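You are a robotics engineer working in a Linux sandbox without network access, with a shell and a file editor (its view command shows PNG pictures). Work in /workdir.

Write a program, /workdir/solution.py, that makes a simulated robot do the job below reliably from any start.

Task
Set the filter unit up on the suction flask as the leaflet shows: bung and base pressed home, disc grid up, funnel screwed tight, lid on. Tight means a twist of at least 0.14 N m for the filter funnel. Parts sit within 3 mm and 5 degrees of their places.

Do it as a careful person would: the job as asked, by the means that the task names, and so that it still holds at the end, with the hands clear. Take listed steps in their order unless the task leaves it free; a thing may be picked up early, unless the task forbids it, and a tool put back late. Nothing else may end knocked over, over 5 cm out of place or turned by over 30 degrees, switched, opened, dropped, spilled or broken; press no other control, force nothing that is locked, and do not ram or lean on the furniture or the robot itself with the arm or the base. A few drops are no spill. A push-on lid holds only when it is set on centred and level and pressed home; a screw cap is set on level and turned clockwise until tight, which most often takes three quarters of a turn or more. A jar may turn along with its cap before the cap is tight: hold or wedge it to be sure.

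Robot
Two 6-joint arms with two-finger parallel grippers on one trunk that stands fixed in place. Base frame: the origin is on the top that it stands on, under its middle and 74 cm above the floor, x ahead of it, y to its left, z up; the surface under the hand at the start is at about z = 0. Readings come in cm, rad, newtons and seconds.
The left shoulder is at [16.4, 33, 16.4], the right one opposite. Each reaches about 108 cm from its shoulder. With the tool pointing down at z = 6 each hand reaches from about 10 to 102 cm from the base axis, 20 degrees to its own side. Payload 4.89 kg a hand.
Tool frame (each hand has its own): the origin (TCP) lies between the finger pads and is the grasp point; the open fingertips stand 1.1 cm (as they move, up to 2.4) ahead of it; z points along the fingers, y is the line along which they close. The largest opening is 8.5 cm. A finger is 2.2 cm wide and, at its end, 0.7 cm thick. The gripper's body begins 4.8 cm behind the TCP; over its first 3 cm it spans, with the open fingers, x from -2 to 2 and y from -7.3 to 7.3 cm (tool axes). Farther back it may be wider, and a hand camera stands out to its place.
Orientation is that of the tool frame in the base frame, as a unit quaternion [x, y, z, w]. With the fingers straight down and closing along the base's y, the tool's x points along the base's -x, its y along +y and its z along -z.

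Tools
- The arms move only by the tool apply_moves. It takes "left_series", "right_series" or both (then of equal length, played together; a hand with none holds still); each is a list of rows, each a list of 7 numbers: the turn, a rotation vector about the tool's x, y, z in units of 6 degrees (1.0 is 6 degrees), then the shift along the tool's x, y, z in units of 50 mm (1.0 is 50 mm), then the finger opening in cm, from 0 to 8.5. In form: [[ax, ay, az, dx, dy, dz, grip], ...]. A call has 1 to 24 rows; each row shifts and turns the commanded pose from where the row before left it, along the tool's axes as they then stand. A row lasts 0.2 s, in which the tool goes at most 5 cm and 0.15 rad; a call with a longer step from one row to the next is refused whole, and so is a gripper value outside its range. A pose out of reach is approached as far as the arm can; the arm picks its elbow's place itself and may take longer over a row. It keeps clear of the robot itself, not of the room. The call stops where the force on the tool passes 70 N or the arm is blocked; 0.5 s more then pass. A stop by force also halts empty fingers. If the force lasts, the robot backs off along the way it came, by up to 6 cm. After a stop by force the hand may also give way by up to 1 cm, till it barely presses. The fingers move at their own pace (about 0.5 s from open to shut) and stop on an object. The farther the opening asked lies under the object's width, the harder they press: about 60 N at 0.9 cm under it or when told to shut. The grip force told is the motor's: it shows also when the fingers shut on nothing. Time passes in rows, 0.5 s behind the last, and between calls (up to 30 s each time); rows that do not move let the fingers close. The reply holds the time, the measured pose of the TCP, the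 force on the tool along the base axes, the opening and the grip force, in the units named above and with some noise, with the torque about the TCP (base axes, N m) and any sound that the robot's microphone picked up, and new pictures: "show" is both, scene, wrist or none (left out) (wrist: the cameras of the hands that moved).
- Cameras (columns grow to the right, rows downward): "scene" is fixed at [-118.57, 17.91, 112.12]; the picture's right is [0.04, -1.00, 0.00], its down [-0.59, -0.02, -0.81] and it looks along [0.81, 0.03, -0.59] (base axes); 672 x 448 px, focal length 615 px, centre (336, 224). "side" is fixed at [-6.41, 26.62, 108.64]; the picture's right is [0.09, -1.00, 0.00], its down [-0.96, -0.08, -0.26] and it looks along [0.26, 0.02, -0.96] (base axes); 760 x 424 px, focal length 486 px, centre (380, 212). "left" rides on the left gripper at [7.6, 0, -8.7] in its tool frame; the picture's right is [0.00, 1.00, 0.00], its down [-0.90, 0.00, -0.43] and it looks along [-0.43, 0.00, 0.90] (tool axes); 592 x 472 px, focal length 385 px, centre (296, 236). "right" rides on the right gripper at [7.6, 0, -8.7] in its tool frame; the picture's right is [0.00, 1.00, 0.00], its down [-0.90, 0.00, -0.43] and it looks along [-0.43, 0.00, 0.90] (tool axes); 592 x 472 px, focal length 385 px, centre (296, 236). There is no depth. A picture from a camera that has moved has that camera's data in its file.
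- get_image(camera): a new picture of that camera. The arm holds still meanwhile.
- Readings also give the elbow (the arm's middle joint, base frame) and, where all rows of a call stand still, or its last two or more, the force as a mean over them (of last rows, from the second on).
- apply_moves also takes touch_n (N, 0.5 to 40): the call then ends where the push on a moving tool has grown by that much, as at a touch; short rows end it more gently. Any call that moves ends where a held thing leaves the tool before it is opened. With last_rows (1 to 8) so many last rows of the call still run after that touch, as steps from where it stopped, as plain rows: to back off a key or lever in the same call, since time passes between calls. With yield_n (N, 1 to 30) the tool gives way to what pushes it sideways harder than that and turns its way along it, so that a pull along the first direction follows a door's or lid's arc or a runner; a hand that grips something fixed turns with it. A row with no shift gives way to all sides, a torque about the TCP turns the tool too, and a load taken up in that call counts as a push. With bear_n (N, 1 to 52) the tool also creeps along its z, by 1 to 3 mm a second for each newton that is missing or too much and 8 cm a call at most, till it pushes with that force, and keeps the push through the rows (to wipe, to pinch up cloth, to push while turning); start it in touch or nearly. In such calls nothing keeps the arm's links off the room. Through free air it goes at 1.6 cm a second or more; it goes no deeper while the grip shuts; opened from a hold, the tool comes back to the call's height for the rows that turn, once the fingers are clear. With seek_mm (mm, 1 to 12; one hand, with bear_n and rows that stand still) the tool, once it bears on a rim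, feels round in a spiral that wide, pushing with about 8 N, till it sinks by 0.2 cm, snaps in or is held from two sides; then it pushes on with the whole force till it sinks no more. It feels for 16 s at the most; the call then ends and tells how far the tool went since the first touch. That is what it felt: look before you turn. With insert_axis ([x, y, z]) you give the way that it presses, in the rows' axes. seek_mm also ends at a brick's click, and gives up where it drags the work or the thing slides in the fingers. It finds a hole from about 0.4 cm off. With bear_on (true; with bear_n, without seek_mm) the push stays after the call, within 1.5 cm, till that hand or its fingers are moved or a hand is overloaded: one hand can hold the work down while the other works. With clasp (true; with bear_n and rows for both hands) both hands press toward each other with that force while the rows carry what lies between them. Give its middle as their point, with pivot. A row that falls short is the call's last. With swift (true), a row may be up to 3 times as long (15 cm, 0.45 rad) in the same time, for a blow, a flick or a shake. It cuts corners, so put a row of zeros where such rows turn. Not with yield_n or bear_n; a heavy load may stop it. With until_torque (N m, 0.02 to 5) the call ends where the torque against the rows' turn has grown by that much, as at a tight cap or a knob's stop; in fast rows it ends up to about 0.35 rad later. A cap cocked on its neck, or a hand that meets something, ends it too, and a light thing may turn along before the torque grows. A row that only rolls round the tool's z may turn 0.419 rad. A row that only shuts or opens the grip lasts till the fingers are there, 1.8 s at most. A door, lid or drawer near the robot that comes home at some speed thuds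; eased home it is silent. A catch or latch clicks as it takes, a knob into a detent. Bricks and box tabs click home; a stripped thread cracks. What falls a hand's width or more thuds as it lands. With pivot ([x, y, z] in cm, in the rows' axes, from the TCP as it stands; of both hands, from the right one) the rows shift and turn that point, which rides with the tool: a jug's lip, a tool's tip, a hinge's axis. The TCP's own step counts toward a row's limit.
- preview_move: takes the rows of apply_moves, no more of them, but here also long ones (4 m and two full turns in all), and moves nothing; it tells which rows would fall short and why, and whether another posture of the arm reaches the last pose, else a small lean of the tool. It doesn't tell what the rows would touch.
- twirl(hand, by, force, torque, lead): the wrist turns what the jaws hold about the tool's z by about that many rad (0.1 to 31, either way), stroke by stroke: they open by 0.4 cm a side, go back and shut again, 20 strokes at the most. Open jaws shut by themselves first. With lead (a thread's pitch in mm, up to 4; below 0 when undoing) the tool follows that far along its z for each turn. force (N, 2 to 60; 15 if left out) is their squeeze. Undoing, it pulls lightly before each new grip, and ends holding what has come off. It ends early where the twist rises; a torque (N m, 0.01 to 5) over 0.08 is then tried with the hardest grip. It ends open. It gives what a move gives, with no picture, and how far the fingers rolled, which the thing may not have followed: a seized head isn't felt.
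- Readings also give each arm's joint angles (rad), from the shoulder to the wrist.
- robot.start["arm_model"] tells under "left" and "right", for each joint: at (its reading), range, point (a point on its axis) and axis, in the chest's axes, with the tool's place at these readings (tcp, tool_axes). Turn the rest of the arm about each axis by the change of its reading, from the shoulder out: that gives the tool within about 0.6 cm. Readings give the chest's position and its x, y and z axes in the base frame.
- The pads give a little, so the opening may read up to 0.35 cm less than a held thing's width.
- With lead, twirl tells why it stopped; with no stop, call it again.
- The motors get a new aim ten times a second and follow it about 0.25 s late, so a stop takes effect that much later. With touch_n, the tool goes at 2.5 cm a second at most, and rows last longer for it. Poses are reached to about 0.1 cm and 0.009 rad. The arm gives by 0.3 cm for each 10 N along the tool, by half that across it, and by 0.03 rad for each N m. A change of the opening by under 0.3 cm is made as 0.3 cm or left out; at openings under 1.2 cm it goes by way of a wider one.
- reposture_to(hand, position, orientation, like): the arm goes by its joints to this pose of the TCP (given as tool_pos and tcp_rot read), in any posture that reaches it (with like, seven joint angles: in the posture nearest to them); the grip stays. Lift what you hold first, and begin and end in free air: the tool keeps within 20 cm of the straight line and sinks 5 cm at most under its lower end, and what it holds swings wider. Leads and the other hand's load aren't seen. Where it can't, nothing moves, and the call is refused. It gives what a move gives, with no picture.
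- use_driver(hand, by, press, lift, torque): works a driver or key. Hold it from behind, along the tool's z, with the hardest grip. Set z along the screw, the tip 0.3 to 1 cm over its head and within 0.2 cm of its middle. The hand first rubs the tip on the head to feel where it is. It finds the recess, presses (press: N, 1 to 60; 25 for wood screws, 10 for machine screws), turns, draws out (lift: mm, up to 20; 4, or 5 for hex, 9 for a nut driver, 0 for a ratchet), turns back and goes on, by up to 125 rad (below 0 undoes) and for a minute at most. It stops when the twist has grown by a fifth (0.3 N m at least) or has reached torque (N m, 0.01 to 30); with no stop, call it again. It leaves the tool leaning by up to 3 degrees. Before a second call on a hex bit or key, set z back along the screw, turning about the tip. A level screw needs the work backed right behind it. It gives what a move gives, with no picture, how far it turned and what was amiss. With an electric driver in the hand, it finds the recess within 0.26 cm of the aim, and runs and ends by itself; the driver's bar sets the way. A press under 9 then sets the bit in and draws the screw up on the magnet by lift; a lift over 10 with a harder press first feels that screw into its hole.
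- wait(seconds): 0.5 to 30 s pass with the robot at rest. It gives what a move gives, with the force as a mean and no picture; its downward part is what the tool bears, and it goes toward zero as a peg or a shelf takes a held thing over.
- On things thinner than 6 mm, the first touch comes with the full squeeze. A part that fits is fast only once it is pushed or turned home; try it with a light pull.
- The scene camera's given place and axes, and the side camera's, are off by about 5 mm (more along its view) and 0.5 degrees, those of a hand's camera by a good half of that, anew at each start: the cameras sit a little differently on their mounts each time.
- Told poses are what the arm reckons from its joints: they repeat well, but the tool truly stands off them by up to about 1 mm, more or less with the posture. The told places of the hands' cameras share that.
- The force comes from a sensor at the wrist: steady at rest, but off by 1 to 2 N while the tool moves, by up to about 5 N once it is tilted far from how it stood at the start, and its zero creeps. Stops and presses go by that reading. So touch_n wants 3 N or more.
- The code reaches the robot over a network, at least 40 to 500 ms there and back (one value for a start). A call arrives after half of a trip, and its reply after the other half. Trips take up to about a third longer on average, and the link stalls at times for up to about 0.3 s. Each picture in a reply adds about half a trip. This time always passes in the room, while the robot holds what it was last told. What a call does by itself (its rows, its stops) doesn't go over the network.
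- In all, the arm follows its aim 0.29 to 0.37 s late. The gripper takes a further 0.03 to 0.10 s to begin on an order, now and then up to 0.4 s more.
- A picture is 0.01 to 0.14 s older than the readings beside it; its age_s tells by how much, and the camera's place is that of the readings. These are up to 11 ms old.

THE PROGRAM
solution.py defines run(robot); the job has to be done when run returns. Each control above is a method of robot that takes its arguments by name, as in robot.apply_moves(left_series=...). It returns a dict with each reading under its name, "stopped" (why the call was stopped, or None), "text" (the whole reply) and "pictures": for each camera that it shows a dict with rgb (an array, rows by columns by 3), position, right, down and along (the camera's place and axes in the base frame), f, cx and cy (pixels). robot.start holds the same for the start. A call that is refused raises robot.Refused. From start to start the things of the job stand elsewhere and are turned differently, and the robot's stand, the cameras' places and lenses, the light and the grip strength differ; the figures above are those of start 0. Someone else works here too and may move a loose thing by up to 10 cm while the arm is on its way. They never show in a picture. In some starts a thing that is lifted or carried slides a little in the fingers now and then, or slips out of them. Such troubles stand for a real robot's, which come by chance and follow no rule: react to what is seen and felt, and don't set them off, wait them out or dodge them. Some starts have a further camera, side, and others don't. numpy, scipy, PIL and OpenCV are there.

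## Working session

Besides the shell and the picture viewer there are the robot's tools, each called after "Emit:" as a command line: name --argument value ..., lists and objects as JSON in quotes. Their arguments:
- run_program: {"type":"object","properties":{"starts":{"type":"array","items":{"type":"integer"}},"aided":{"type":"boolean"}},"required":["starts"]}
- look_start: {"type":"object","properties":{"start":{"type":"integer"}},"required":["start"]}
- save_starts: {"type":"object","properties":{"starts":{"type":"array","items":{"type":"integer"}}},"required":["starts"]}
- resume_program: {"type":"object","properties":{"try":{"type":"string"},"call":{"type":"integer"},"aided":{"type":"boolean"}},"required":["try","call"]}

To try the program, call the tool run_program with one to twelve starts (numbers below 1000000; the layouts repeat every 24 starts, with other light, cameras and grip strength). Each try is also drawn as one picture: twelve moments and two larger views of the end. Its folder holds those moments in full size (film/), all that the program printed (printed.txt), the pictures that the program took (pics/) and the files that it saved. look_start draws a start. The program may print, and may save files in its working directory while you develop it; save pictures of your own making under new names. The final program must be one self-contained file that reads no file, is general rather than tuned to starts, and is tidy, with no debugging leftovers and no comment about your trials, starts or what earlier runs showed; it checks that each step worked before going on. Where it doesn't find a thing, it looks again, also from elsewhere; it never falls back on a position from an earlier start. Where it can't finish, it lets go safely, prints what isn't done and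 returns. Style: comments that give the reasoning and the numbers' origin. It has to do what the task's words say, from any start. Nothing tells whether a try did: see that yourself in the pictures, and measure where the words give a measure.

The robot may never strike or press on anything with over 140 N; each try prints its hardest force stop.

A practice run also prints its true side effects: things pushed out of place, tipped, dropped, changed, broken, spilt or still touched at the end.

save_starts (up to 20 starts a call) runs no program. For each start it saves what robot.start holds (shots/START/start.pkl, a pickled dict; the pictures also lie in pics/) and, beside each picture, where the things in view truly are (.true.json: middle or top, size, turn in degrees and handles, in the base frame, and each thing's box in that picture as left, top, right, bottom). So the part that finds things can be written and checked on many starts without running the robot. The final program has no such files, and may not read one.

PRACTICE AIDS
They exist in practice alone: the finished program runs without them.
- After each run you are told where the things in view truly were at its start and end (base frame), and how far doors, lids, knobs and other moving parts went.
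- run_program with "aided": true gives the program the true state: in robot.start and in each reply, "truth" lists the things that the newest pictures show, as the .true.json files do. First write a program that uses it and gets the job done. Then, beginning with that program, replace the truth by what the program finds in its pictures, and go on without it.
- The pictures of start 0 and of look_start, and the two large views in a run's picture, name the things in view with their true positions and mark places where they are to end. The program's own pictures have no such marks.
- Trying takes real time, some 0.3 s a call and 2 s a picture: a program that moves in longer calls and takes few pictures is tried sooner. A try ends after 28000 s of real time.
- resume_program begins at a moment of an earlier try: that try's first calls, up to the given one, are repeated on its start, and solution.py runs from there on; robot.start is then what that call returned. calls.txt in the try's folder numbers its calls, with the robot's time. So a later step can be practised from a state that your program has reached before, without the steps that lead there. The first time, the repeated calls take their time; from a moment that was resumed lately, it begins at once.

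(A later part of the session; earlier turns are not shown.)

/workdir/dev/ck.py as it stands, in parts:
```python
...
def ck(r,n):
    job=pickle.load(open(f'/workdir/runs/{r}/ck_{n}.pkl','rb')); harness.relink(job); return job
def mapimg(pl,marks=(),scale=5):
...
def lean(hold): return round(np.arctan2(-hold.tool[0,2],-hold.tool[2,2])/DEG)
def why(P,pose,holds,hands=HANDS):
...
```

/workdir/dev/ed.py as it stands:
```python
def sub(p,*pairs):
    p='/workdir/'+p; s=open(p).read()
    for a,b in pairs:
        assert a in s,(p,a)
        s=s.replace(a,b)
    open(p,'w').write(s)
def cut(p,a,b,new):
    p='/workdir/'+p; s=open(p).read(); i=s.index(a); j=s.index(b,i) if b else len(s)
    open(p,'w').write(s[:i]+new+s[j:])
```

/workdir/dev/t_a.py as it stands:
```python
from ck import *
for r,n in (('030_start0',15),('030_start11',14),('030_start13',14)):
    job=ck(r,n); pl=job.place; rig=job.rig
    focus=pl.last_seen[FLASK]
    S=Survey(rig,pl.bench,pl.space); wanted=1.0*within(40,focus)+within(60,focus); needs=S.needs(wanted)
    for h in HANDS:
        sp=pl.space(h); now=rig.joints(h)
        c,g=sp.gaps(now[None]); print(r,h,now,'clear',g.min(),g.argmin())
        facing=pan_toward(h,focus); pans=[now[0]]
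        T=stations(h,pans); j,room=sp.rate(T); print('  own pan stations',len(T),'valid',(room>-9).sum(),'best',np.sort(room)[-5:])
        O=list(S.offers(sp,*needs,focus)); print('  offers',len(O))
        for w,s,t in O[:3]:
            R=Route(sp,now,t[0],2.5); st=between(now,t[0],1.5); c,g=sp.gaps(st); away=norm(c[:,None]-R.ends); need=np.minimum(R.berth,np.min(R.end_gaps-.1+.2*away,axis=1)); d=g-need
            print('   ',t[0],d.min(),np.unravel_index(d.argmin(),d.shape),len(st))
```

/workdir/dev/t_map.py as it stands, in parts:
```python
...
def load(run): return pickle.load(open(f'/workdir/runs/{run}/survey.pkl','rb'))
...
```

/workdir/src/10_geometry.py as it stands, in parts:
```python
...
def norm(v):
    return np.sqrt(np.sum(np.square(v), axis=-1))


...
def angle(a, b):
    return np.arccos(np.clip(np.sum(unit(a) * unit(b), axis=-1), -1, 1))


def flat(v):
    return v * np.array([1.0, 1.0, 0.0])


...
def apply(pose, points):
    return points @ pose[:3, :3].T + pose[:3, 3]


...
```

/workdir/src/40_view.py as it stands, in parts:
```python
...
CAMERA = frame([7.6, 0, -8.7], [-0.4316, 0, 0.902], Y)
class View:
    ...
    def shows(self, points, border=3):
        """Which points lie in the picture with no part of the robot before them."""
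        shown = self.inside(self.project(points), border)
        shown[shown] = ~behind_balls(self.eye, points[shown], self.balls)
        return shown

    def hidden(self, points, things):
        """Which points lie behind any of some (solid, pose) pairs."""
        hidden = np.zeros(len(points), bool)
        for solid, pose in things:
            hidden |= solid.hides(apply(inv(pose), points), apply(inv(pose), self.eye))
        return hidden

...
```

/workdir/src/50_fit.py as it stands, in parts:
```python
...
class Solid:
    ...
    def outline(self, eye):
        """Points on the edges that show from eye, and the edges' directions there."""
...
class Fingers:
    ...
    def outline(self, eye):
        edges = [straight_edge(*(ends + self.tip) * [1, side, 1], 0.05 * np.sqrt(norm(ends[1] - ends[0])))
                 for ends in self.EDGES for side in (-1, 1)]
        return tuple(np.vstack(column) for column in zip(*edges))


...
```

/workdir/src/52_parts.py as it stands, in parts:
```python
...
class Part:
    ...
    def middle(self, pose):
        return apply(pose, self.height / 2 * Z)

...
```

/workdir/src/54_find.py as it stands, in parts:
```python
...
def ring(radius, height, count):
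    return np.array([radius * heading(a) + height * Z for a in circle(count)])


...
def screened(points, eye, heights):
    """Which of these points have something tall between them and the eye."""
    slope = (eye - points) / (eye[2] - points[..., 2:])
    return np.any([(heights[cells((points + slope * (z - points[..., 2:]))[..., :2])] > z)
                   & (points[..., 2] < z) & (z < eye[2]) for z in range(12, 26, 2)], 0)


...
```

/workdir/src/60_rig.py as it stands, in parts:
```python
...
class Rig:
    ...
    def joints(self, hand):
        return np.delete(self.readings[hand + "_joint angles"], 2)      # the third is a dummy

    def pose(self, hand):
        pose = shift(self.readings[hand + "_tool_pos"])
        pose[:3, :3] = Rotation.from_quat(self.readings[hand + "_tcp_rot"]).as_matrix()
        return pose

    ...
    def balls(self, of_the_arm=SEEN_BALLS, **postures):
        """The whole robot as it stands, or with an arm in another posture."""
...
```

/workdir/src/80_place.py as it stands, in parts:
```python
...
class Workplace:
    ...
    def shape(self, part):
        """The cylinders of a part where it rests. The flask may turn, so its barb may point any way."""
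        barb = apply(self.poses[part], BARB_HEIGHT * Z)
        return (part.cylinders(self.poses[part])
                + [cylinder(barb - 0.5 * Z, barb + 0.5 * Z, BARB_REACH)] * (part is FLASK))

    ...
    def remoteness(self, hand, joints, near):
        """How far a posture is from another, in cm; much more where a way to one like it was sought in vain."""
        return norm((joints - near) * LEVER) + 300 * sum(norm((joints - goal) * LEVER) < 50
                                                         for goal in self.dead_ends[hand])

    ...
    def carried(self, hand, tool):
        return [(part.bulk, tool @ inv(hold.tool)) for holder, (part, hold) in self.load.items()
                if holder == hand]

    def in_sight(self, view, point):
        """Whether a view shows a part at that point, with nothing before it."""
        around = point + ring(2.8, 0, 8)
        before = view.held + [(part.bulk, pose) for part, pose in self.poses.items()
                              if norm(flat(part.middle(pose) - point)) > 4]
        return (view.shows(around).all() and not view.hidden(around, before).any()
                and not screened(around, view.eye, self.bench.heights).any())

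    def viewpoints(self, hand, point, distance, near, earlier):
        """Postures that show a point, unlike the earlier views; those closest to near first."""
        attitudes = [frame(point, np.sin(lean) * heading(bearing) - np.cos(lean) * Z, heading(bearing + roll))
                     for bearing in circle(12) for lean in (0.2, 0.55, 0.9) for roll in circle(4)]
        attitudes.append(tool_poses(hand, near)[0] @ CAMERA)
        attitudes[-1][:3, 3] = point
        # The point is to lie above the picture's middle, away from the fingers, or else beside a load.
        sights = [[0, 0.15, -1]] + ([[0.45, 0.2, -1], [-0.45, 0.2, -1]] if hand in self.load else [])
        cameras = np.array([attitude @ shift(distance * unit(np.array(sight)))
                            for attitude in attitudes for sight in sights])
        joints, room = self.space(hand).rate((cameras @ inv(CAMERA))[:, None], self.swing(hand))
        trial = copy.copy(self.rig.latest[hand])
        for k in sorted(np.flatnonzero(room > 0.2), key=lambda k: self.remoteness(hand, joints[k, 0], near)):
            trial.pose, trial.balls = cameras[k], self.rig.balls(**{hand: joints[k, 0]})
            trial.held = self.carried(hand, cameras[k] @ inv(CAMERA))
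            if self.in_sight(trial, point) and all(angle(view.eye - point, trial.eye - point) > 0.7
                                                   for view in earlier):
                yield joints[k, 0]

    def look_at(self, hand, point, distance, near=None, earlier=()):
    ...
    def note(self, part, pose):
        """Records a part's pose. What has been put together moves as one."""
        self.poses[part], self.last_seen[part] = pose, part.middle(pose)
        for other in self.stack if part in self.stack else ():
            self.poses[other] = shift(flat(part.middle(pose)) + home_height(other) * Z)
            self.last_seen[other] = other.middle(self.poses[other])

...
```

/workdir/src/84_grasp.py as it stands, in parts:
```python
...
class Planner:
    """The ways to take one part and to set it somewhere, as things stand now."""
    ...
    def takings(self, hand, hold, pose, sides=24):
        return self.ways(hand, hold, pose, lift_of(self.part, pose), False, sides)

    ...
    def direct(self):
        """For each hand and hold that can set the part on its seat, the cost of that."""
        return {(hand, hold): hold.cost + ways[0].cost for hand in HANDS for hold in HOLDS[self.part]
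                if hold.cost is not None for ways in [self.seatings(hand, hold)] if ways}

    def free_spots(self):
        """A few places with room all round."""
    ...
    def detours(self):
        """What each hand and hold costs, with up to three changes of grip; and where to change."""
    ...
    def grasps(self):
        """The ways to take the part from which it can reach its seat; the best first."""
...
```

```bash
cd /workdir; cat src/84_grasp.py src/30_plan.py
```

```text
# ---------------------------------------------------------------------------
# Choosing the hand and the hold, and where to change them if need be.
# ---------------------------------------------------------------------------

STAND_OFF = 6.0     # from here the hand goes straight in, with the part in the middle of its picture
HOVER = 3.0         # and from this height a part is let straight down
REGRASP = 8.0       # the cost of a change of grip; an unhandy hold or a tight corner costs 1 to 3
# tool is the tool's pose in the part's frame, joints the posture from which it goes in.
Way = collections.namedtuple("Way", "cost hand hold tool joints")


class Planner:
    """The ways to take one part and to set it somewhere, as things stand now."""

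    def __init__(self, place, part, failures):
        self.place, self.part, self.failures = place, part, failures
        self.work = [flat(place.last_seen[FLASK]), place.last_seen[part]]
        self.parked = {hand: place.parking(hand, self.work) for hand in HANDS}
        self.swing = {hand: place.swing(hand) for hand in HANDS}

    def space(self, hand, width, pose, rise):
        shut = gripper_balls(width)     # the tips move forward as the fingers close
        return Space(hand, self.parked[OTHER[hand]], self.place.obstacles(self.part), self.place.bench.field,
                     self.place.rig.bumps[hand], min(width + PLAY, WIDE_OPEN), shut[shut[:, 3] < 0.5],
                     self.part.cylinders(pose) + self.part.cylinders(shift(rise * Z) @ pose))

    def ways(self, hand, hold, pose, rise, setting, sides=24):
        """The sides from which a hold can be taken at a pose, or given up there; the best first.

        The empty hand moves along its fingers, the loaded one straight up or down by rise.
        """
        grasps = np.array([turn(side * Z) for side in circle(sides)]) @ hold.tool
        tools = pose @ grasps
        # The fingers point no higher than level, and close along a line that is roughly level.
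        usable = (tools[:, 2, 2] < 0.05) & (np.abs(tools[:, 2, 1]) < 0.6)
        grasps, tools = grasps[usable], tools[usable]
        if not len(tools):
            return []
        runs = np.stack([tools @ shift(-STAND_OFF * Z), tools @ shift(-STAND_OFF / 2 * Z), tools,
                         shift(rise / 2 * Z) @ tools, shift(rise * Z) @ tools], 1)
        space = self.space(hand, hold.width, pose, rise)
        joints, least = space.rate(runs[:, ::-1] if setting else runs, self.swing[hand])
        found = []
        for grasp, tool, run in zip(grasps[least > 0], tools[least > 0], joints[least > 0]):
            cramped = np.mean(np.clip(2.5 - space.clearance(run), 0, None) ** 2) / 2
            # The last joint needs some way left for corrections.
            cramped += 3 * max(0.0, np.abs(run[:, 5]).max() - 2.7)
            far = self.place.remoteness(hand, run[0], self.place.rig.joints(hand)) / 150
            # Whatever the lean, the fingers don't go a third time to where they have failed.
            failed = sum(norm(tool[:3, 3] - other[:3, 3]) < 2.5 and abs(tool[:3, 1] @ other[:3, 1]) > 0.95
                         for other in self.failures)
            if failed < 2:
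                found.append(Way(cramped + far + 4 * abs(tool[2, 1]) + 4 * failed, hand, hold, grasp, run[0]))
        return sorted(found, key=cost_of)

    def takings(self, hand, hold, pose, sides=24):
        return self.ways(hand, hold, pose, lift_of(self.part, pose), False, sides)

    def also_at(self, ways, pose):
        """Those ways of taking the part that would serve at that other pose as well."""
        others = {key: self.takings(*key, pose) for key in {(way.hand, way.hold) for way in ways}}
        return [way for way in ways if any(np.allclose(way.tool, other.tool) for other in others[way.hand, way.hold])]

    def releases(self, hand, hold, pose, felt=0.2):
        """The last bit of the way down is left to the sense of touch."""
        return self.ways(hand, hold, shift(felt * Z) @ pose, HOVER - felt, True)

    def seatings(self, hand, hold):
        seat = SEATS[self.part]
        # Fingertips may come down on the seat's rim, so the last bit is left to the sense of touch.
        foot = seat.loose + 0.4
        return self.ways(hand, hold, shift(self.work[0] + foot * Z), seat.rim + HOVER - foot, True)

    def direct(self):
        """For each hand and hold that can set the part on its seat, the cost of that."""
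        return {(hand, hold): hold.cost + ways[0].cost for hand in HANDS for hold in HOLDS[self.part]
                if hold.cost is not None for ways in [self.seatings(hand, hold)] if ways}

    def free_spots(self):
        """A few places with room all round."""
        place = self.place
        room = np.min([place.bench.field[:, :, 1], place.bench.field[:, :, 12] - 5,
                       distance_to_cylinders(PLACES + Z, place.obstacles(self.part)),
                       distance_to_cylinders(PLACES + Z, MAST) - 5,
                       distance_to_cylinders(PLACES + Z, COLUMN["left"] + COLUMN["right"]) - 10], 0)
        room = place.top * np.minimum(room, 14) - 0.02 * norm(PLACES - self.work[1])
        for _ in range(6):
            if room.max() > 5:
                spot = PLACES.reshape(-1, 3)[np.argmax(room)]
                room[within(14, spot)] = 0
                yield spot

    def layings(self):
        """Pairs of a pose in which to let the part go, and the pose in which it then rests."""
        part = self.part
        # A flat part that is let go on its edge, leaning, tips onto its foot: a way to turn it over.
        tilts = {BUNG: [(0, 0), (90, 90)], BASE: [(90, 90)], DISC: [(0, 0), (45, 0), (90, 90)],
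                 FUNNEL: [(0, 0), (91, 91)], LID: [(0, 0), (45, 0), (75, 0)]}[part]
        for spot, (released, rest) in itertools.product(self.free_spots(), tilts):
            for yaw in circle(8 if released else 1):
                yield part.resting(spot, released * DEG, yaw), part.resting(spot, rest * DEG, yaw)

    def detours(self):
        """What each hand and hold costs, with up to three changes of grip; and where to change."""
        @functools.cache
        def reachable(pose):
            return {(hand, hold): ways[0].cost for hand in HANDS for hold in HOLDS[self.part]
                    for ways in [self.takings(hand, hold, np.reshape(pose, (4, 4)), 8)] if ways}

        costs, layings = dict(self.direct), list(self.layings())
        for _ in range(3):
            onward = [min((cost + costs.get(key, np.inf) for key, cost in reachable(tuple(rest.flat)).items()),
                          default=np.inf) + 4 * angle(released[:3, 2], rest[:3, 2]) for released, rest in layings]
            for rest_cost, (released, _) in zip(onward, layings):
                for key, cost in reachable(tuple(released.flat)).items():
                    costs[key] = min(costs.get(key, np.inf), REGRASP + cost + rest_cost)
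        return costs, [(cost, *laying) for cost, laying in zip(onward, layings) if cost < np.inf]

    def grasps(self):
        """The ways to take the part from which it can reach its seat; the best first."""
        pose = self.place.poses[self.part]
        takings = [way for hand in HANDS for hold in HOLDS[self.part] for way in self.takings(hand, hold, pose)]

        def rated(costs):
            ways = [way._replace(cost=way.cost + costs.get((way.hand, way.hold), np.inf)) for way in takings]
            return sorted((way for way in ways if way.cost < np.inf), key=cost_of)

        ways = rated(self.direct)
        if takings and (not ways or ways[0].cost > REGRASP + 4):
            ways = rated(self.detours[0])
        return ways or self.makeshift_grasps(pose)

    def makeshift_grasps(self, pose):
        """Ways to take the part with any hold in which it can be laid down to advantage."""
        found = []
        for hand, hold in itertools.product(HANDS, makeshifts(self.part)):
            ways = self.takings(hand, hold, pose, 48)
            if ways and any(self.releases(hand, hold, released) for _, released, _ in self.detours[1]):
                found += ways
        return sorted(found, key=cost_of)

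    def pushes(self, start, direction, least, most):
        """Ways to run the fingertips along the bench, each with how many cm it gets."""
        for hand, rake in itertools.product(HANDS, RAKES):
            # The fingers are not to lean over what they push.
            ways = [way for way in self.ways(hand, rake, shift(start), 0.0, False, 16)
                    if way.tool[:3, 2] @ direction > -0.25]
            for length in range(2, most + 1, 2):
                if ways:
                    ends = shift(start + length * direction) @ [way.tool for way in ways]
                    room = self.space(hand, rake.width, shift(start), 0.0).rate(
                        np.stack([ends, ends @ shift(-STAND_OFF * Z)], 1), self.swing[hand])[1]
                    ways = list(itertools.compress(ways, room > 0))
                    yield from ((way, length) for way in ways if length >= least)

    def shoves(self):
        """Ways to push the part to where it has more room: each with its beginning and its course."""
        place, part, pose = self.place, self.part, self.place.poses[self.part]
        middle = flat(part.middle(pose))
        outline = apply(pose, np.vstack([ring(radius, height, 12) for radius, height in part.profile])) - middle
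        for direction in map(heading, circle(16)):
            track = middle + np.outer(np.arange(10), direction) + Z
            room = np.minimum(place.bench.field[cells(track)],
                              distance_to_cylinders(track, place.obstacles(part) + FIXTURES))
            free = int(np.cumprod((room > min(room[0] - 0.4, 5)) & (place.top[cells(track[:, :2])] > 0)).sum())
            # The middle of the fingertips comes down 2.5 cm behind the part; they meet it after about 1.
            start = middle + (np.min(outline @ direction) - 2.5) * direction
            for way, length in self.pushes(start, direction, 4, free) if free >= 4 else ():
                # Pushing with both fingers' narrow sides keeps a round thing on course.
                cost = way.cost + 2 * abs(way.tool[:3, 1] @ direction) - min(room[length - 1], 10) - length / 5
                yield way._replace(cost=cost), start, length * direction


def crampedness(place, spot):
    """The cost of turning the funnel by half a turn, if the flask stood at that spot."""
    trial = place.supposing(spot, PARTS[:PARTS.index(FUNNEL) + 1])
    planner = Planner(trial, FUNNEL, [])
    options = [planner.ways(hand, TWIST, trial.poses[FUNNEL], HOVER, False) for hand in HANDS]
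    return min((ways[11].cost for ways in options if len(ways) > 11), default=np.inf)


def removal(planner, wanted=None):
    """A way to take the flask by its neck, and a short step that gives the arms room; None if there is none.

    They need room to work on it, and to take the wanted part, if there is one.
    """
    place, here = planner.place, planner.work[0]
    others = FIXTURES + [c for part, pose in place.poses.items() if norm(flat(pose[:3, 3]) - here) > 1
                         for c in part.cylinders(pose)]
    takings = sorted((way for hand in HANDS for hold in HOLDS[FLASK]
                      for way in planner.takings(hand, hold, shift(here))), key=cost_of)
    for distance in (4.0, 8.0, 12.0):
        tracks = here + np.linspace(0, ring(distance, 0, 12), 7) + Z
        room = np.minimum(place.bench.field[cells(tracks)], distance_to_cylinders(tracks, others)) - FLASK.radius
        free = (room[-1] > 1) & (room.min(0) > min(room[0, 0] - 0.1, 1))
        spots = flat(tracks[-1])[free & (place.top[cells(tracks[-1, :, :2])] > 0)]
        costs = np.array([crampedness(place, spot) for spot in spots])
        for spot in spots[np.argsort(costs)[:np.isfinite(costs).sum()]]:
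            trial, ways = place.supposing(spot, place.stack), takings
            there = Planner(trial, FLASK, [])
            for point in (spot, (here + spot) / 2):
                ways = there.also_at(ways, shift(point))
            if ways and (wanted is None or Planner(trial, wanted, planner.failures).grasps()):
                return ways[0], spot - here
    return None


def cost_of(way):
    return way.cost


def lift_of(part, pose):
    """How far to lift a part straight up. An upright base has its stem in a hole."""
    return 0.6 if part is FLASK else 7.0 if part is BASE and pose[2, 2] > 0.9 else HOVER
# ---------------------------------------------------------------------------
# Keeping clear of the room, and finding ways through it.
# ---------------------------------------------------------------------------

GRID_LOW = np.array([-50.0, -125.0, 0.0])   # the map has 1 cm cells and covers both arms' reach
GRID_SIZE = np.array([175, 250, 50])
STOREYS = np.arange(GRID_SIZE[2])


def cells(points):
    """The map's indices of points, given with two coordinates or with three."""
    n = points.shape[-1]
    index = np.clip(np.rint(points - GRID_LOW[:n]).astype(int), 0, GRID_SIZE[:n] - 1)
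    return tuple(np.moveaxis(index, -1, 0))


def under(heights):
    return (STOREYS <= heights[:, :, None]) & (heights[:, :, None] > 0)


def distance_field(solid):
    """How far each cell is from the nearest solid one. Storey by storey, this takes little memory."""
    squares = np.full(GRID_SIZE, 99 ** 2, np.float32)
    for storey in np.flatnonzero(solid.any((0, 1))):
        level = np.float32(ndimage.distance_transform_edt(~solid[:, :, storey]))
        np.minimum(squares, level[:, :, None] ** 2 + np.float32(STOREYS - storey) ** 2, out=squares)
    squares[:, :, -1] = 99 ** 2     # points above the map are looked up in its top layer
    return np.sqrt(squares)


class Space:
    """Where one arm may be, with a given finger opening and load, while the other stands still.

    bumps are postures to keep away from, and work the cylinders that the hand
    may touch, but not the links.
    """

    def __init__(self, hand, other_joints, obstacles, field, bumps, opening, load=(), work=()):
        self.hand, self.field, self.bumps, self.work = hand, field, bumps, work
        self.obstacles = np.array(MAST + HEAD_ROOM + COLUMN[OTHER[hand]] + obstacles
                                  + arm_cylinders(OTHER[hand], other_joints))
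        self.load = np.reshape(load, (-1, 4))
        self.on_the_tool = np.vstack([gripper_balls(opening), CAMERA_BALLS, self.load])
        radii = np.r_[ARM_BALLS[:, -1], self.on_the_tool[:, -1]]
        # Fingertips must come close to things, and the shoulder can't help it; the rest has no need to.
        self.keep_off = radii + np.minimum(0.7, 0.18 * radii)
        self.keep_off[:BEYOND_SHOULDER] -= 0.3
        self.keep_off_self = radii + 0.7

    def gaps(self, joints):
        """The centres of the balls, and what room each has beyond its safety margin."""
        centres = robot_balls(self.hand, joints, self.on_the_tool)[0]
        arm, wrist, hand = slice(len(ARM_BALLS)), slice(FIRST_OF_WRIST, None), slice(len(ARM_BALLS), None)
        gap = np.minimum(centres[..., 2], distance_to_cylinders(centres, self.obstacles))
        if len(self.work):
            gap[:, arm] = np.minimum(gap[:, arm], distance_to_cylinders(centres[:, arm], self.work))
        # The map is good to about one cell.
        mapped = ndimage.map_coordinates(self.field, np.moveaxis(centres - GRID_LOW, -1, 0), order=1, mode="nearest")
        gap = np.minimum(gap, mapped - 0.8) - self.keep_off
        for bump, weights in self.bumps:
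            gap[:, 0] = np.minimum(gap[:, 0], norm((joints - bump) * weights) / 4 - 2)
        shoulder, side, upper, _, fore, link = links(self.hand, joints).transpose(1, 0, 2)[:6]
        # With the wrist right over the shoulder's axis, the robot may swing round to another posture.
        ahead = np.cross(UPPER_ARM * upper + FOREARM * fore + WRIST_LINK * link, side)[:, 2] * MIRROR[self.hand][1]
        gap[:, FIRST_OF_WRIST] = np.minimum(gap[:, FIRST_OF_WRIST], ahead - 4)
        # The wrist and the hand can also meet the arm that carries them.
        # The radii are those within which preview_move refuses to bring a fingertip.
        elbow = shoulder + UPPER_ARM * upper + FORE_SIDE * side
        own = np.full_like(gap, 99.0)
        own[:, wrist] = distance_to_cylinders(centres[:, wrist], COLUMN[self.hand]) - 1.3
        for which, start, axis, length, radius in (
                (wrist, shoulder, side, UPPER_SIDE, 8.2),
                (wrist, shoulder + UPPER_SIDE * side + 2.5 * upper, upper, 0.0, 9.7),
                (wrist, shoulder + UPPER_SIDE * side, upper, UPPER_ARM, UPPER_GIRTH),
                (wrist, shoulder + UPPER_SIDE * side + 38 * upper, upper, 0.0, 11.0),
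                (hand, elbow, fore, FOREARM, 5.3),
                (hand, elbow + FOREARM * fore - 2 * side, side, 15.0, 4.4)):
            offset = centres[:, which] - start[:, None]
            along = np.clip(offset @ axis[:, :, None], 0, length)
            own[:, which] = np.minimum(own[:, which], norm(offset - along * axis[:, None]) - radius)
        return centres, np.minimum(gap, own - self.keep_off_self)

    def clearance(self, joints):
        """The least room left, for joints of any leading shape; -9 where they are NaN."""
        rows = np.reshape(joints, (-1, 6))
        result = np.full(len(rows), -9.0)
        valid = np.flatnonzero(~np.isnan(rows[:, 0]))
        for k in range(0, len(valid), 100):
            result[valid[k:k + 100]] = self.gaps(rows[valid[k:k + 100]])[1].min(1)
        return result.reshape(np.shape(joints)[:-1])

    def no_tighter(self, joints, now, room):
        """Which balls have that much room, or at least as much as they have now."""
        gaps = self.gaps(np.vstack([now, np.reshape(joints, (-1, 6))]))[1]
        return (gaps[1:] > np.minimum(room, gaps[0] - 0.05)).reshape(*np.shape(joints)[:-1], -1)

    def rate(self, sequences, swing=(-9, 9)):
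        """Joints and least clearance of each run of tool poses; -9 where it can't be followed.

        swing is the range that the first joint has to keep to.
        """
        joints = joints_for(self.hand, np.asarray(sequences))
        # A step of more than 2 rad means that a joint would have to pass its end.
        whole = ~np.isnan(joints).any((1, 2)) & ~(np.abs(np.diff(joints, axis=1)) > 2).any((1, 2))
        whole &= np.all((swing[0] <= joints[:, :, 0]) & (joints[:, :, 0] <= swing[1]), 1)
        room = np.full(len(joints), -9.0)
        room[whole] = self.clearance(joints[whole]).min(1, initial=99.0)
        return joints, room


def between(a, b, spacing):
    """Joints from a (left out) to b, the arm's outline moving by about spacing cm a step."""
    steps = int(norm((b - a) * LEVER) / spacing) + 1
    return a + np.outer(np.arange(1, steps + 1) / steps, b - a)


class Route:
    """A search for a way between two postures, as corners with straight joint moves between."""

    def __init__(self, space, start, goal, berth):
        self.space, self.start, self.goal = space, start, goal
        self.ends, self.end_gaps = space.gaps(np.array([start, goal]))
        self.berth, self.flare = np.full(self.ends.shape[1], berth), min(0.2, 0.15 * berth)
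        self.berth[:BEYOND_SHOULDER] = 0.0      # the shoulder has no way round anything
        self.random = np.random.default_rng(0)

    def allowed(self, joints):
        """Each ball keeps the whole berth, except near where it begins and ends."""
        centres, gaps = self.space.gaps(joints)
        away = norm(centres[:, None] - self.ends)
        need = np.minimum(self.berth, np.min(self.end_gaps - 0.2 + self.flare * away, axis=1))
        return bool(np.all(gaps >= need))

    def free(self, a, b):
        steps = between(a, b, 1.5)
        return self.allowed(steps[::-6]) and self.allowed(steps)

    def drawn_back(self, joints, back, up):
        pose = tool_poses(self.space.hand, joints)[0]
        return joints_for(self.space.hand, shift(up * Z) @ pose @ shift(-back * Z))

    def over_the_top(self):
        """Straight, or else up, across and down, as low as will do."""
        if self.free(self.start, self.goal):
            return [self.start, self.goal]
        exits = []
        for end in (self.start, self.goal):
            options = [(back + up, self.drawn_back(end, back, up))
                       for back, up in ((0, 4), (5, 0), (0, 9), (5, 9), (0, 16), (0, 24), (0, 34))]
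            exits.append([(0, end)] + [(cost, q) for cost, q in options
                                       if not np.isnan(q[0]) and self.free(end, q)])
        for (_, a), (_, b) in sorted(itertools.product(*exits), key=lambda p: p[0][0] + p[1][0]):
            if self.free(a, b):
                return [self.start, a, b, self.goal]
        return None

    def sample(self):
        if self.random.random() < 0.25:
            return self.random.uniform(PLAN_LOW, PLAN_HIGH)
        middle = self.start + self.random.random(6) * (self.goal - self.start)
        return np.clip(middle + self.random.normal(0, 0.5, 6), PLAN_LOW, PLAN_HIGH)

    def grow(self, tree, target):
        """Extends a tree toward target as far as is free. Gives the node where it got to."""
        nodes, parents = tree
        last = int(np.argmin(norm((np.array(nodes) - target) * LEVER)))
        for step in between(nodes[last], target, 10.0):
            if not self.allowed(between(nodes[last], step, 1.5)):
                break
            nodes.append(step)
            parents.append(last)
            last = len(nodes) - 1
        return last

    def by_trees(self, rounds):
        """Two random trees, grown toward each other (RRT-Connect)."""
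        trees = [([self.start], [-1]), ([self.goal], [-1])]
        for k in range(rounds):
            first, second = k % 2, 1 - k % 2
            tips = {first: self.grow(trees[first], self.sample())}
            meeting = trees[first][0][tips[first]]
            tips[second] = self.grow(trees[second], meeting)
            if np.allclose(trees[second][0][tips[second]], meeting):
                halves = [[], []]
                for side, node in tips.items():
                    while node >= 0:
                        halves[side].append(trees[side][0][node])
                        node = trees[side][1][node]
                return halves[0][::-1] + halves[1][1:]
        return None

    def shortened(self, corners):
        kept, at = [corners[0]], 0
        while at < len(corners) - 1:
            at = next(k for k in range(len(corners) - 1, at, -1)
                      if k == at + 1 or self.free(corners[at], corners[k]))
            kept.append(corners[at])
        return kept

    def find(self, rounds):
        corners = self.over_the_top()
        if corners is None:
            corners = self.by_trees(rounds)
            if corners is None:
                return None
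            # Cutting from either end in turn takes most of the random detours out.
            for _ in range(2):
                corners = self.shortened(corners)[::-1]
                corners = [corners[0]] + [q for a, b in zip(corners, corners[1:])
                                          for q in between(a, b, 12.0)]
        return self.shortened(corners)


def find_route(space, start, goal, wide):
    """A way with a wide berth, or failing that with a smaller one; empty if there is none."""
    if not space.no_tighter(goal, start, -0.5).all():
        return []
    routes = (Route(space, start, goal, berth).find(rounds)
              for berth, rounds in ((wide, 200), (0.4 * wide, 400), (0.2, 400)))
    return next(filter(None, routes), [])
```

```bash
cd /workdir/dev; cat > /tmp/a.py <<'E'
from ck import *
job=ck('065_start144',270); pl=job.place; rig=job.rig
print({p.name:p.middle(P).round(1) for p,P in pl.poses.items()})
for h in HANDS: print(h,rig.joints(h).round(2),rig.pose(h)[:3,3].round(1),len(pl.dead_ends[h]))
P=Planner(pl,DISC,job.failures); W=P.grasps(); print(P.parked,P.swing)
for w in W[:8]: print(w.hand,round(w.cost,1),lean(w.hold),w.joints.round(2))
print(len(W),sum(w.hand=='left' for w in W))
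pt=apply(pl.poses[DISC],0.7*DISC.height*Z)
for h in HANDS:
    V=list(pl.viewpoints(h,pt,26.0,W[0].joints,())); print(h,len(V))
cv2.imwrite('/workdir/v/m144.png',mapimg(pl))
E
python3 /tmp/a.py 2>&1 | tail -30; PYTHONPATH=. python3 /tmp/a.py
```

```text
Traceback (most recent call last):
  File "/tmp/a.py", line 1, in <module>
    from ck import *
ModuleNotFoundError: No module named 'ck'Traceback (most recent call last):
  File "/tmp/a.py", line 1, in <module>
    from ck import *
  File "/workdir/dev/ck.py", line 1, in <module>
    from t_find import *
  File "/workdir/dev/t_find.py", line 1, in <module>
    from t_map import *
  File "/workdir/dev/t_map.py", line 2, in <module>
    from exp import *
  File "/workdir/dev/exp.py", line 4, in <module>
    from lib import *
  File "/workdir/dev/lib.py", line 3, in <module>
    exec(compile(open(_f).read(),_f,'exec'),globals())
    ~~~~^^^^^^^^^^^^^^^^^^^^^^^^^^^^^^^^^^^^^^^^^^^^^^
  File "/workdir/src/10_geometry.py", line 7, in <module>
    import cv2
ModuleNotFoundError: No module named 'cv2'
```

```bash
cd /workdir/dev; echo $PYTHONPATH; cp /tmp/a.py t_a.py; python3 t_a.py
```

```text
{'flask': array([23.9, 10.6,  5.5]), 'funnel': array([16.1,  1. ,  2.9]), 'lid': array([ 6.6, 10.4,  1.3]), 'bung': array([23.9, 10.6, 11. ]), 'base': array([23.9, 10.6, 11.7]), 'disc': array([ 8.5, 14.3,  0.5])}
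left [ 1.88 -0.19  0.85  0.66  1.57  0.23] [-14.9  21.4  64.8] 5
right [-0.04 -0.02  0.72  0.7   1.57 -2.42] [ 40.6 -29.8  64.7] 0
{'left': array([ 2.49, -0.45,  0.99,  0.55,  1.57,  0.23]), 'right': array([-0.04, -0.02,  0.72,  0.69,  1.57, -2.42])} {'left': [np.float64(-3.0650000000000004), np.float64(6.835)], 'right': [np.float64(-2.8350000000000004), np.float64(0.915)]}
left 3.0 0 [ 0.98 -0.44  2.61  2.16  1.57 -0.86]
left 3.0 0 [ 0.98 -0.44  2.61  2.16  1.57 -1.12]
left 3.0 0 [ 0.98 -0.44  2.61  2.16  1.57  2.02]
left 3.0 0 [ 0.98 -0.44  2.61  2.16  1.57  2.29]
left 3.0 0 [ 0.98 -0.44  2.61  2.16  1.57  1.76]
left 3.0 0 [ 0.98 -0.44  2.61  2.16  1.57 -1.38]
6 6
left 0
right 0
```

```bash
cd /workdir/dev; cp -r ../src ../v/src_bak6; cat > /tmp/e.py <<'E'
import sys; sys.path.insert(0,'/workdir/dev')
from ed import *
sub('/workdir/src/80_place.py',
('''    def in_sight(self, view, point):
        """Whether a view shows a part at that point, with nothing before it."""
        around = point + ring(2.8, 0, 8)
        before = view.held + [(part.bulk, pose) for part, pose in self.poses.items()
                              if norm(flat(part.middle(pose) - point)) > 4]
        return (view.shows(around).all() and not view.hidden(around, before).any()
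                and not screened(around, view.eye, self.bench.heights).any())
''','''    def in_sight(self, view, point, share=1.0):
        """Whether a view shows a part at that point, with nothing before that share of its outline."""
        around = point + ring(2.8, 0, 8)
        before = view.held + [(part.bulk, pose) for part, pose in self.poses.items()
                              if norm(flat(part.middle(pose) - point)) > 4]
        return view.shows(around).all() and share <= np.mean(
            ~view.hidden(around, before) & ~screened(around, view.eye, self.bench.heights))
'''),
('''        for k in sorted(np.flatnonzero(room > 0.2), key=lambda k: self.remoteness(hand, joints[k, 0], near)):
            trial.pose, trial.balls = cameras[k], self.rig.balls(**{hand: joints[k, 0]})
            trial.held = self.carried(hand, cameras[k] @ inv(CAMERA))
            if self.in_sight(trial, point) and all(angle(view.eye - point, trial.eye - point) > 0.7
                                                   for view in earlier):
                yield joints[k, 0]
''','''        left = sorted(np.flatnonzero(room > 0.2), key=lambda k: self.remoteness(hand, joints[k, 0], near))
        for share in (1.0, 0.75, 0.5):      # what lies against something else shows whole from nowhere
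            for k in list(left):
                trial.pose, trial.balls = cameras[k], self.rig.balls(**{hand: joints[k, 0]})
                trial.held = self.carried(hand, cameras[k] @ inv(CAMERA))
                if self.in_sight(trial, point, share):
                    left.remove(k)
                    if all(angle(view.eye - point, trial.eye - point) > 0.7 for view in earlier):
                        yield joints[k, 0]
'''))
E
python3 /tmp/e.py; grep -n "def hidden" -A22 ../src/40_view.py; grep -n "def screened" -A14 ../src/*.py; python3 t_a.py | tail -2
```

```text
66:    def hidden(self, points, things):
67-        """Which points lie behind any of some (solid, pose) pairs."""
68-        hidden = np.zeros(len(points), bool)
69-        for solid, pose in things:
70-            hidden |= solid.hides(apply(inv(pose), points), apply(inv(pose), self.eye))
71-        return hidden
72-
73-    def robot_mask(self):
74-        mask = np.zeros(self.shape, np.uint8)
75-        ring = np.array([heading(a) for a in circle(16)])
76-        for ball in self.balls:
77-            if (ball[:3] - self.eye) @ self.pose[:3, 2] > ball[3]:
78-                rim = apply(frame(ball[:3], ball[:3] - self.eye), 1.1 * ball[3] * ring)
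79-                cv2.fillPoly(mask, [np.clip(self.project(rim), -9999, 9999).astype(np.int32)], 1)
80-        return cv2.dilate(mask, np.ones((9, 9), np.uint8)) > 0
81-
82-    def grey(self):
83-        return self.rgb.astype(np.float32).mean(2)
84-
85-
86-def behind_balls(eye, points, balls):
87-    rays, offsets = unit(points - eye), balls[:, :3] - eye
88-    along = rays @ offsets.T
../src/54_find.py:169:def screened(points, eye, heights):
../src/54_find.py-170-    """Which of these points have something tall between them and the eye."""
../src/54_find.py-171-    slope = (eye - points) / (eye[2] - points[..., 2:])
../src/54_find.py-172-    return np.any([(heights[cells((points + slope * (z - points[..., 2:]))[..., :2])] > z)
../src/54_find.py-173-                   & (points[..., 2] < z) & (z < eye[2]) for z in range(12, 26, 2)], 0)
../src/54_find.py-174-
../src/54_find.py-175-
../src/54_find.py-176-def sightings(part, views, region, heights, standing=None, hints=()):
../src/54_find.py-177-    """The poses in a region that the part may have, as fits.
../src/54_find.py-178-
../src/54_find.py-179-    standing is the height of its foot, where it is known to stand upright.
../src/54_find.py-180-    hints are spots that are tried whatever they look like.
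../src/54_find.py-181-    """
../src/54_find.py-182-    spots = []
../src/54_find.py-183-    # Glass and the disc's grey back have no colour to go by, and much else is white.
left 0
right 0Traceback (most recent call last):
  File "/tmp/e.py", line 3, in <module>
    sub('/workdir/src/80_place.py',
    ~~~^^^^^^^^^^^^^^^^^^^^^^^^^^^^
    ('''    def in_sight(self, view, point):
    ^^^^^^^^^^^^^^^^^^^^^^^^^^^^^^^^^^^^^^^^
    ...<28 lines>...
                            yield joints[k, 0]
                            ^^^^^^^^^^^^^^^^^^
    '''))
    ^^^^^
  File "/workdir/dev/ed.py", line 2, in sub
    p='/workdir/'+p; s=open(p).read()
                       ~~~~^^^
FileNotFoundError: [Errno 2] No such file or directory: '/workdir//workdir/src/80_place.py'
```

```bash
cd /workdir; ls runs/065_start145/ck*; cut -c1-200 runs/065_start145/log.txt | grep -n -A45 "left the tool" | tail -60 | head -50; cat src/56_holds.py
```

```text
runs/065_start145/ck_0.pkl
runs/065_start145/ck_122.pkl
runs/065_start145/ck_164.pkl
runs/065_start145/ck_187.pkl
runs/065_start145/ck_220.pkl
runs/065_start145/ck_242.pkl
runs/065_start145/ck_266.pkl
runs/065_start145/ck_288.pkl
runs/065_start145/ck_310.pkl
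runs/065_start145/ck_333.pkl
runs/065_start145/ck_358.pkl
runs/065_start145/ck_387.pkl
runs/065_start145/ck_407.pkl
80:[163 707s]   l {} n17 g4.8 [41.73, -8.47, 19.28] F [-1.1, 0.7, 0.3] M [-0.07, -0.13, 0.05] op 4.84 0.0 ['st 16: the held thing left the tool']
81-[163 707s] SETBACK Slipped('it slipped out of the fingers')
82-[164 708s] CHECKPOINT
83-[164 708s] locate base
84-[164 708s] search base
85-[182 778s]   sightings [(0.84, 46, -24, 65), (0.43, 42, -17, 0), (0.27, 35, 19, 88)]
86-[187 808s]   sightings [(0.78, 46, -24, 68)]
87-[187 809s] spot base True 1 [ 46.77 -24.7    1.94] tilt 68.1 z 0.41 TRUE [46.7, -24.8, 1.9] y3.0 t69 z-3.2
88-[187 815s] pick_up base
89-[187 957s] lose base
90-[187 957s] SETBACK Setback('no hand can take it where it lies')
91-[187 957s] CHECKPOINT
92-[187 957s] locate base
93-[187 957s] search base
94-[206 1044s]   sightings [(0.78, 46, -24, 68), (0.74, 46, -24, 65), (0.22, 46, -24, 67)]
95-[210 1060s]   sightings [(0.76, 46, -24, 69), (0.07, 47, -24, 88)]
96-[210 1060s] spot base True 1 [ 46.72 -24.79   2.07] tilt 69.3 z 0.62 TRUE [46.7, -24.8, 1.9] y3.0 t69 z-3.2
97-[210 1061s] pick_up base
98-[210 1162s] shove base
99-[213 1189s] confirm base True 1 m0.77 s0.77 n177 [ 46.68 -24.74   2.07] tilt 69.1 z 0.60 TRUE [46.7, -24.8, 1.9] y3.0 t69 z-3.2
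100-[216 1194s]   l {'touch_n': 6.0} n20 g1.5 [39.9, -21.93, 2.92] F [0.9, -0.4, 0.8] M [0.04, 0.14, 0.01] op 1.44 0.1 
101-[217 1197s]   l {'touch_n': 6.0} n14 g1.5 [43.57, -23.47, 2.95] F [-0.2, 0.3, 1.0] M [0.03, 0.08, 0.02] op 1.44 0.5 
102-[218 1199s] let_go left
103-[220 1201s] lose base
104-[220 1201s] SETBACK Setback('no hand can take it where it lies')
105-[220 1201s] CHECKPOINT
106-[220 1201s] locate base
107-[220 1201s] search base
108-[237 1243s]   sightings [(0.82, 48, -25, 68), (0.41, 46, -21, 105), (0.17, 24, -19, 180)]
109-[242 1258s]   sightings [(0.67, 48, -25, 68)]
110-[242 1258s] spot base True 1 [ 48.52 -25.8    1.99] tilt 68.4 z 0.48 TRUE [48.4, -25.9, 1.9] y-2.0 t69 z-3.2
111-[242 1259s] pick_up base
112-[242 1323s] shove base
113-[242 1324s] lose base
114-[242 1324s] SETBACK Setback('no hand can take it where it lies')
115-[242 1324s] CHECKPOINT
116-[242 1324s] locate base
117-[242 1324s] search base
118-[260 1376s]   sightings [(0.63, 48, -25, 68), (0.62, 48, -25, 66), (0.22, 23, -19, 180)]
119-[266 1392s]   sightings [(0.69, 48, -25, 68)]
120-[266 1392s] spot base True 1 [ 48.18 -25.82   1.87] tilt 68.5 z 0.38 TRUE [48.4, -25.9, 1.9] y-2.0 t69 z-3.2
121-[266 1393s] pick_up base
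122-[266 1455s] shove base
123-[266 1456s] lose base
124-[266 1456s] SETBACK Setback('no hand can take it where it lies')
125-[266 1456s] CHECKPOINT
# ---------------------------------------------------------------------------
# Where each part goes, and the ways to hold it.
# ---------------------------------------------------------------------------

TOUCH = 4.0     # N: just over what the force sensor is off by while the tool moves
# The part that takes it, and the heights of its foot over the bench: where it meets that part's
# rim, under which it has surely gone in, where it rests unpressed, and where it is home.
# slack is how far off the middle it still goes in, under a push of so many N: a taper guides bung and
# stem if they are pushed firmly, the others would only tilt. The order is the leaflet's.
Seat = collections.namedtuple("Seat", "carrier rim entered loose home slack push")
SEATS = {BUNG: Seat(FLASK, 11.0, 10.3, 9.8, 9.7, 0.22, 10.0),
         BASE: Seat(BUNG, 12.4, 9.0, 7.7, 7.6, 0.2, 20.0),
         DISC: Seat(BASE, 15.8, 15.6, 15.4, 15.4, 0.09, TOUCH),
         FUNNEL: Seat(BASE, 15.8, 15.5, 15.2, 14.75, 0.11, TOUCH),
         LID: Seat(FUNNEL, 22.55, 22.25, 22.0, 22.0, 0.2, TOUCH)}
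PLAY = 1.8      # by how much the fingers open wider than what they go round


class Hold:
    """A way to hold a part, the same from every side of its axis.

    The pads meet it at height, where it has that width, depth behind their
    tips. lean is the angle between the fingers and the part's downward axis,
    positive with the camera toward its foot. Where the part is low, a leaning
    pad meets it aside from its middle, so that its corner stays off the bench.
    cost tells how unhandy the hold is for setting the part on; None if unfit.
    """

    def __init__(self, width, height, depth=0.0, aside=0.0, lean=0.0, cost=None):
        self.width, self.cost = width, cost
        self.contact = np.array([aside * np.sign(round(np.sin(2 * lean), 3)), 0, fingertip(width) - depth])
        # The tool in the part's frame.
        self.tool = shift(height * Z) @ turn(lean * Y) @ frame(np.zeros(3), -Z, X) @ shift(-self.contact)

    def suits(self, part):
        """Whether the part stays off the palm, the knuckles and the camera."""
        balls = np.vstack([gripper_balls(self.width), CAMERA_BALLS])
        balls = balls[balls[:, 3] > 2]
        gaps = distance_to_cylinders(apply(self.tool, balls[:, :3]), part.cylinders(np.eye(4)))
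        return np.all(gaps > balls[:, 3] + 0.3)


def holds_of(part):
    for degrees in range(-165, 181, 15):
        lean, steep = degrees * DEG, abs(degrees)
        # A long part's foot is seen best from a camera that leans toward it.
        long_cost = abs(degrees - 35) / 30 if steep <= 90 else None
        # A short one hides its seat from a camera that leans the other way.
        short_cost = max(degrees / 25, -degrees / 12) if steep <= 45 else None
        if part is FLASK and steep <= 90:
            yield Hold(4.2, 10.4, 1.0, 0.0, lean)
        if part is BUNG:
            yield Hold(4.2, 2.05, 0.8, 0.3, lean, short_cost) if steep < 120 else Hold(4.2, 1.6, 0.6, 0.6, lean)
        if part is BASE:
            yield Hold(5.5, 6.55, 1.3, 0.0, lean, long_cost)
        if part is DISC:
            # The tips end 0.45 cm over its foot, for it sinks 0.4 cm into the base.
            yield Hold(4.1, 0.75 if steep <= 90 else 0.2, 0.3, 0.7, lean, 0 if steep == 0 else None)
        if part is FUNNEL:
            yield Hold(5.35, 6.0, 1.3, 0.0, lean, long_cost)
            yield Hold(5.76, 1.0, 1.2, 0.0, lean)
        if part is LID and steep <= 45:
            yield Hold(1.6, 2.1, 0.8, 0.5, lean, short_cost)
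        if part is LID and steep > 45:
            yield Hold(5.7, 0.8, 0.6, 0.4, lean)


def makeshifts(part):
    """Holds by the very fingertips, just to get a part out of a corner."""
    places = {BUNG: [(4.2, 2.05)], BASE: [(5.5, 6.55), (1.0, 2.3), (1.0, 3.4)], DISC: [(4.1, 0.8)],
              FUNNEL: [(5.45, 7.0), (5.76, 0.8)], LID: [(1.6, 2.1)]}[part]
    holds = [Hold(width, height, 0.6, 0.7 * (part.height < 3), lean)
             for width, height in places for lean in circle(36) - 175 * DEG]
    # What has rolled up to something leaves no room for a finger on that side, but can be taken by its ends.
    if part in (BUNG, DISC, FUNNEL):
        for sense in (-1, 1):
            holds.append(Hold(part.height, 0.0, 1.3 - part.radius))
            holds[-1].tool = shift(part.height / 2 * Z) @ turn(sense * np.pi / 2 * X) @ holds[-1].tool
    return [hold for hold in holds if hold.suits(part)]


HOLDS = {part: [hold for hold in holds_of(part) if hold.suits(part)] for part in PARTS}
# For screwing, the funnel is taken from above, as deep as the knuckles allow.
TWIST = Hold(5.4, FUNNEL.height, 2.6)
# For pushing, the tips skim the bench a little apart, so that a round thing stays before them.
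RAKES = [Hold(1.5 - PLAY, 0.35, 0.0, 1.1, lean * DEG) for lean in (0, -12, 12, -28, 28, -50, 50)]
```

```bash
cd /workdir/dev; sed -i "s#'/workdir/src/80#'src/80#" /tmp/e.py; python3 /tmp/e.py; python3 t_a.py | tail -2; cat > t_b.py <<'E'
from ck import *
job=ck('065_start145',187); pl=job.place; rig=job.rig
pose,V=pickle.load(open('/workdir/runs/065_start145/fit_0213_cbase.pkl','rb'))
pl.note(BASE,pose)
print({p.name:p.middle(P).round(1) for p,P in pl.poses.items()})
P=Planner(pl,BASE,job.failures); print(P.parked,P.swing)
T=[w for h in HANDS for hold in HOLDS[BASE] for w in P.takings(h,hold,pose)]
print(len(T),sorted({(w.hand,lean(w.hold)) for w in T}))
print('direct',[(h,lean(k),round(c,1)) for (h,k),c in P.direct.items()])
print('spots',list(P.free_spots()))
print('det',[(h,lean(k),round(c,1)) for (h,k),c in P.detours[0].items()])
cv2.imwrite('/workdir/v/m145.png',mapimg(pl,list(P.free_spots())))
cv2.imwrite('/workdir/v/m145b.png',V[0].rgb[...,::-1])
why(P,pose,HOLDS[BASE][::2])
E
time python3 t_b.py
```

```text
left 51
right 0
{'flask': array([26.1, 20.8,  5.5]), 'disc': array([36.4, 42.5,  0.5]), 'lid': array([13.6, 11.1,  1.4]), 'bung': array([26.1, 20.8, 11. ]), 'base': array([ 46.7, -24.7,   2.1])}
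{'left': array([ 1.81, -0.39,  0.95,  0.56,  1.57,  1.64]), 'right': array([ 0.07, -0.43,  0.96,  0.53,  1.57, -1.18])} {'left': [np.float64(-3.84), np.float64(6.0600000000000005)], 'right': [np.float64(-1.1280000000000001), np.float64(0.822)]}
0 []
direct [('left', -90, np.float64(4.8)), ('left', -75, np.float64(4.3)), ('left', -60, np.float64(3.9)), ('left', -45, np.float64(3.5)), ('left', 45, np.float64(1.2)), ('left', 60, np.float64(1.6)), ('left', 75, np.float64(2.7)), ('right', -75, np.float64(4.7)), ('right', -60, np.float64(4.5)), ('right', -45, np.float64(5.4)), ('right', 45, np.float64(3.1)), ('right', 60, np.float64(2.2)), ('right', 75, np.float64(2.3))]
spots [array([42., -9.,  0.]), array([30.,  5.,  0.]), array([ 38., -23.,   0.]), array([43., 53.,  0.]), array([56., -9.,  0.]), array([ 10., -16.,   0.])]
det [('left', -90, np.float64(4.8)), ('left', -75, np.float64(4.3)), ('left', -60, np.float64(3.9)), ('left', -45, np.float64(3.5)), ('left', 45, np.float64(1.2)), ('left', 60, np.float64(1.6)), ('left', 75, np.float64(2.7)), ('right', -75, np.float64(4.7)), ('right', -60, np.float64(4.5)), ('right', -45, np.float64(5.4)), ('right', 45, np.float64(3.1)), ('right', 60, np.float64(2.2)), ('right', 75, np.float64(2.3)), ('left', -135, np.float64(10.6)), ('left', -120, np.float64(10.5)), ('left', -105, np.float64(10.3)), ('left', 90, np.float64(10.2)), ('left', 105, np.float64(10.3)), ('left', 120, np.float64(10.4)), ('right', -120, np.float64(10.7)), ('right', -105, np.float64(10.5)), ('right', -90, np.float64(10.4)), ('right', 90, np.float64(10.5)), ('right', 105, np.float64(10.5)), ('right', 120, np.float64(10.7)), ('left', 135, np.float64(10.6)), ('left', -150, np.float64(11.7)), ('right', -135, np.float64(11.0)), ('right', 135, np.float64(11.0)), ('right',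 -150, np.float64(11.1)), ('right', 30, np.float64(10.9)), ('left', 30, np.float64(11.3))]
left 5.5 -90 -1.51 step 2 ball 65 [ 49.89 -22.93   5.11] [ 1.03  0.94  1.06  1.81  2.18 -0.32]
left 5.5 -60 -0.98 step 2 ball 80 [ 49.32 -22.7    2.1 ] [ 0.81  0.73  1.43  2.3   1.5  -0.49]
left 5.5 -30 -0.81 step 2 ball 80 [ 49.4  -22.99   2.71] [ 0.72  0.72  1.79  3.1   1.22 -0.48]
left 5.5 0 -4.44 step 2 ball 35 [35.84  3.09  1.06] [0.64 0.98 1.83 3.93 0.95 2.86]
left 5.5 30 -0.81 step 2 ball 79 [ 49.4  -22.99   2.71] [0.72 0.72 1.79 3.1  1.22 2.66]
left 5.5 60 -0.98 step 2 ball 79 [ 49.32 -22.7    2.1 ] [0.81 0.73 1.43 2.3  1.5  2.65]
left 5.5 90 -1.51 step 2 ball 56 [ 49.89 -22.93   5.11] [1.03 0.94 1.06 1.81 2.18 2.82]
right 5.5 -150 -3.67 step 0 ball 41 [ 46.23 -45.15   5.07] [-0.47  0.58  2.22  1.43  0.48 -0.31]
right 5.5 -120 -2.03 step 2 ball 62 [ 50.69 -26.02   7.12] [-0.43  0.32  2.6   2.68  0.57  0.69]
right 5.5 -90 -1.51 step 2 ball 65 [ 49.89 -22.93   5.11] [-0.16  0.25  2.67  3.32  1.06  1.35]
right 5.5 -60 -0.98 step 2 ball 80 [ 49.32 -22.7    2.1 ] [0.24 0.21 2.26 2.47 1.73 1.55]
right 5.5 -30 -0.81 step 2 ball 80 [ 49.4  -22.99   2.71] [0.49 0.37 2.15 2.34 2.23 1.87]
right 5.5 0 -0.78 step 0 ball 74 [46.66 -8.95 15.53] [ 0.64  0.59  1.97  1.8   2.62 -1.25]
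right 5.5 30 -0.81 step 2 ball 79 [ 49.4  -22.99   2.71] [ 0.49  0.37  2.15  2.34  2.23 -1.27]
right 5.5 60 -0.98 step 2 ball 79 [ 49.32 -22.7    2.1 ] [ 0.24  0.21  2.26  2.47  1.73 -1.59]
right 5.5 90 -1.51 step 2 ball 56 [ 49.89 -22.93   5.11] [-0.16  0.25  2.67  3.32  1.06 -1.79]
right 5.5 120 -2.9 step 2 ball 74 [ 47.02 -35.91   2.62] [-0.43  0.32  2.6   2.68  0.57 -2.45]
right 5.5 150 -5.97 step 2 ball 74 [ 50.03 -33.76  -3.26] [-0.47  0.58  2.22  1.43  0.48  2.83]
real	0m6.776s
user	0m7.468s
sys	0m0.122s
```

```bash
cd /workdir/v; python3 -c "
import cv2,numpy as np
a=cv2.imread('m145.png');b=cv2.imread('m145b.png');b=cv2.resize(b,(int(b.shape[1]*a.shape[0]/b.shape[0]),a.shape[0]));cv2.imwrite('m145c.png',np.hstack([a,b]))"
```

```text
(no output)
```

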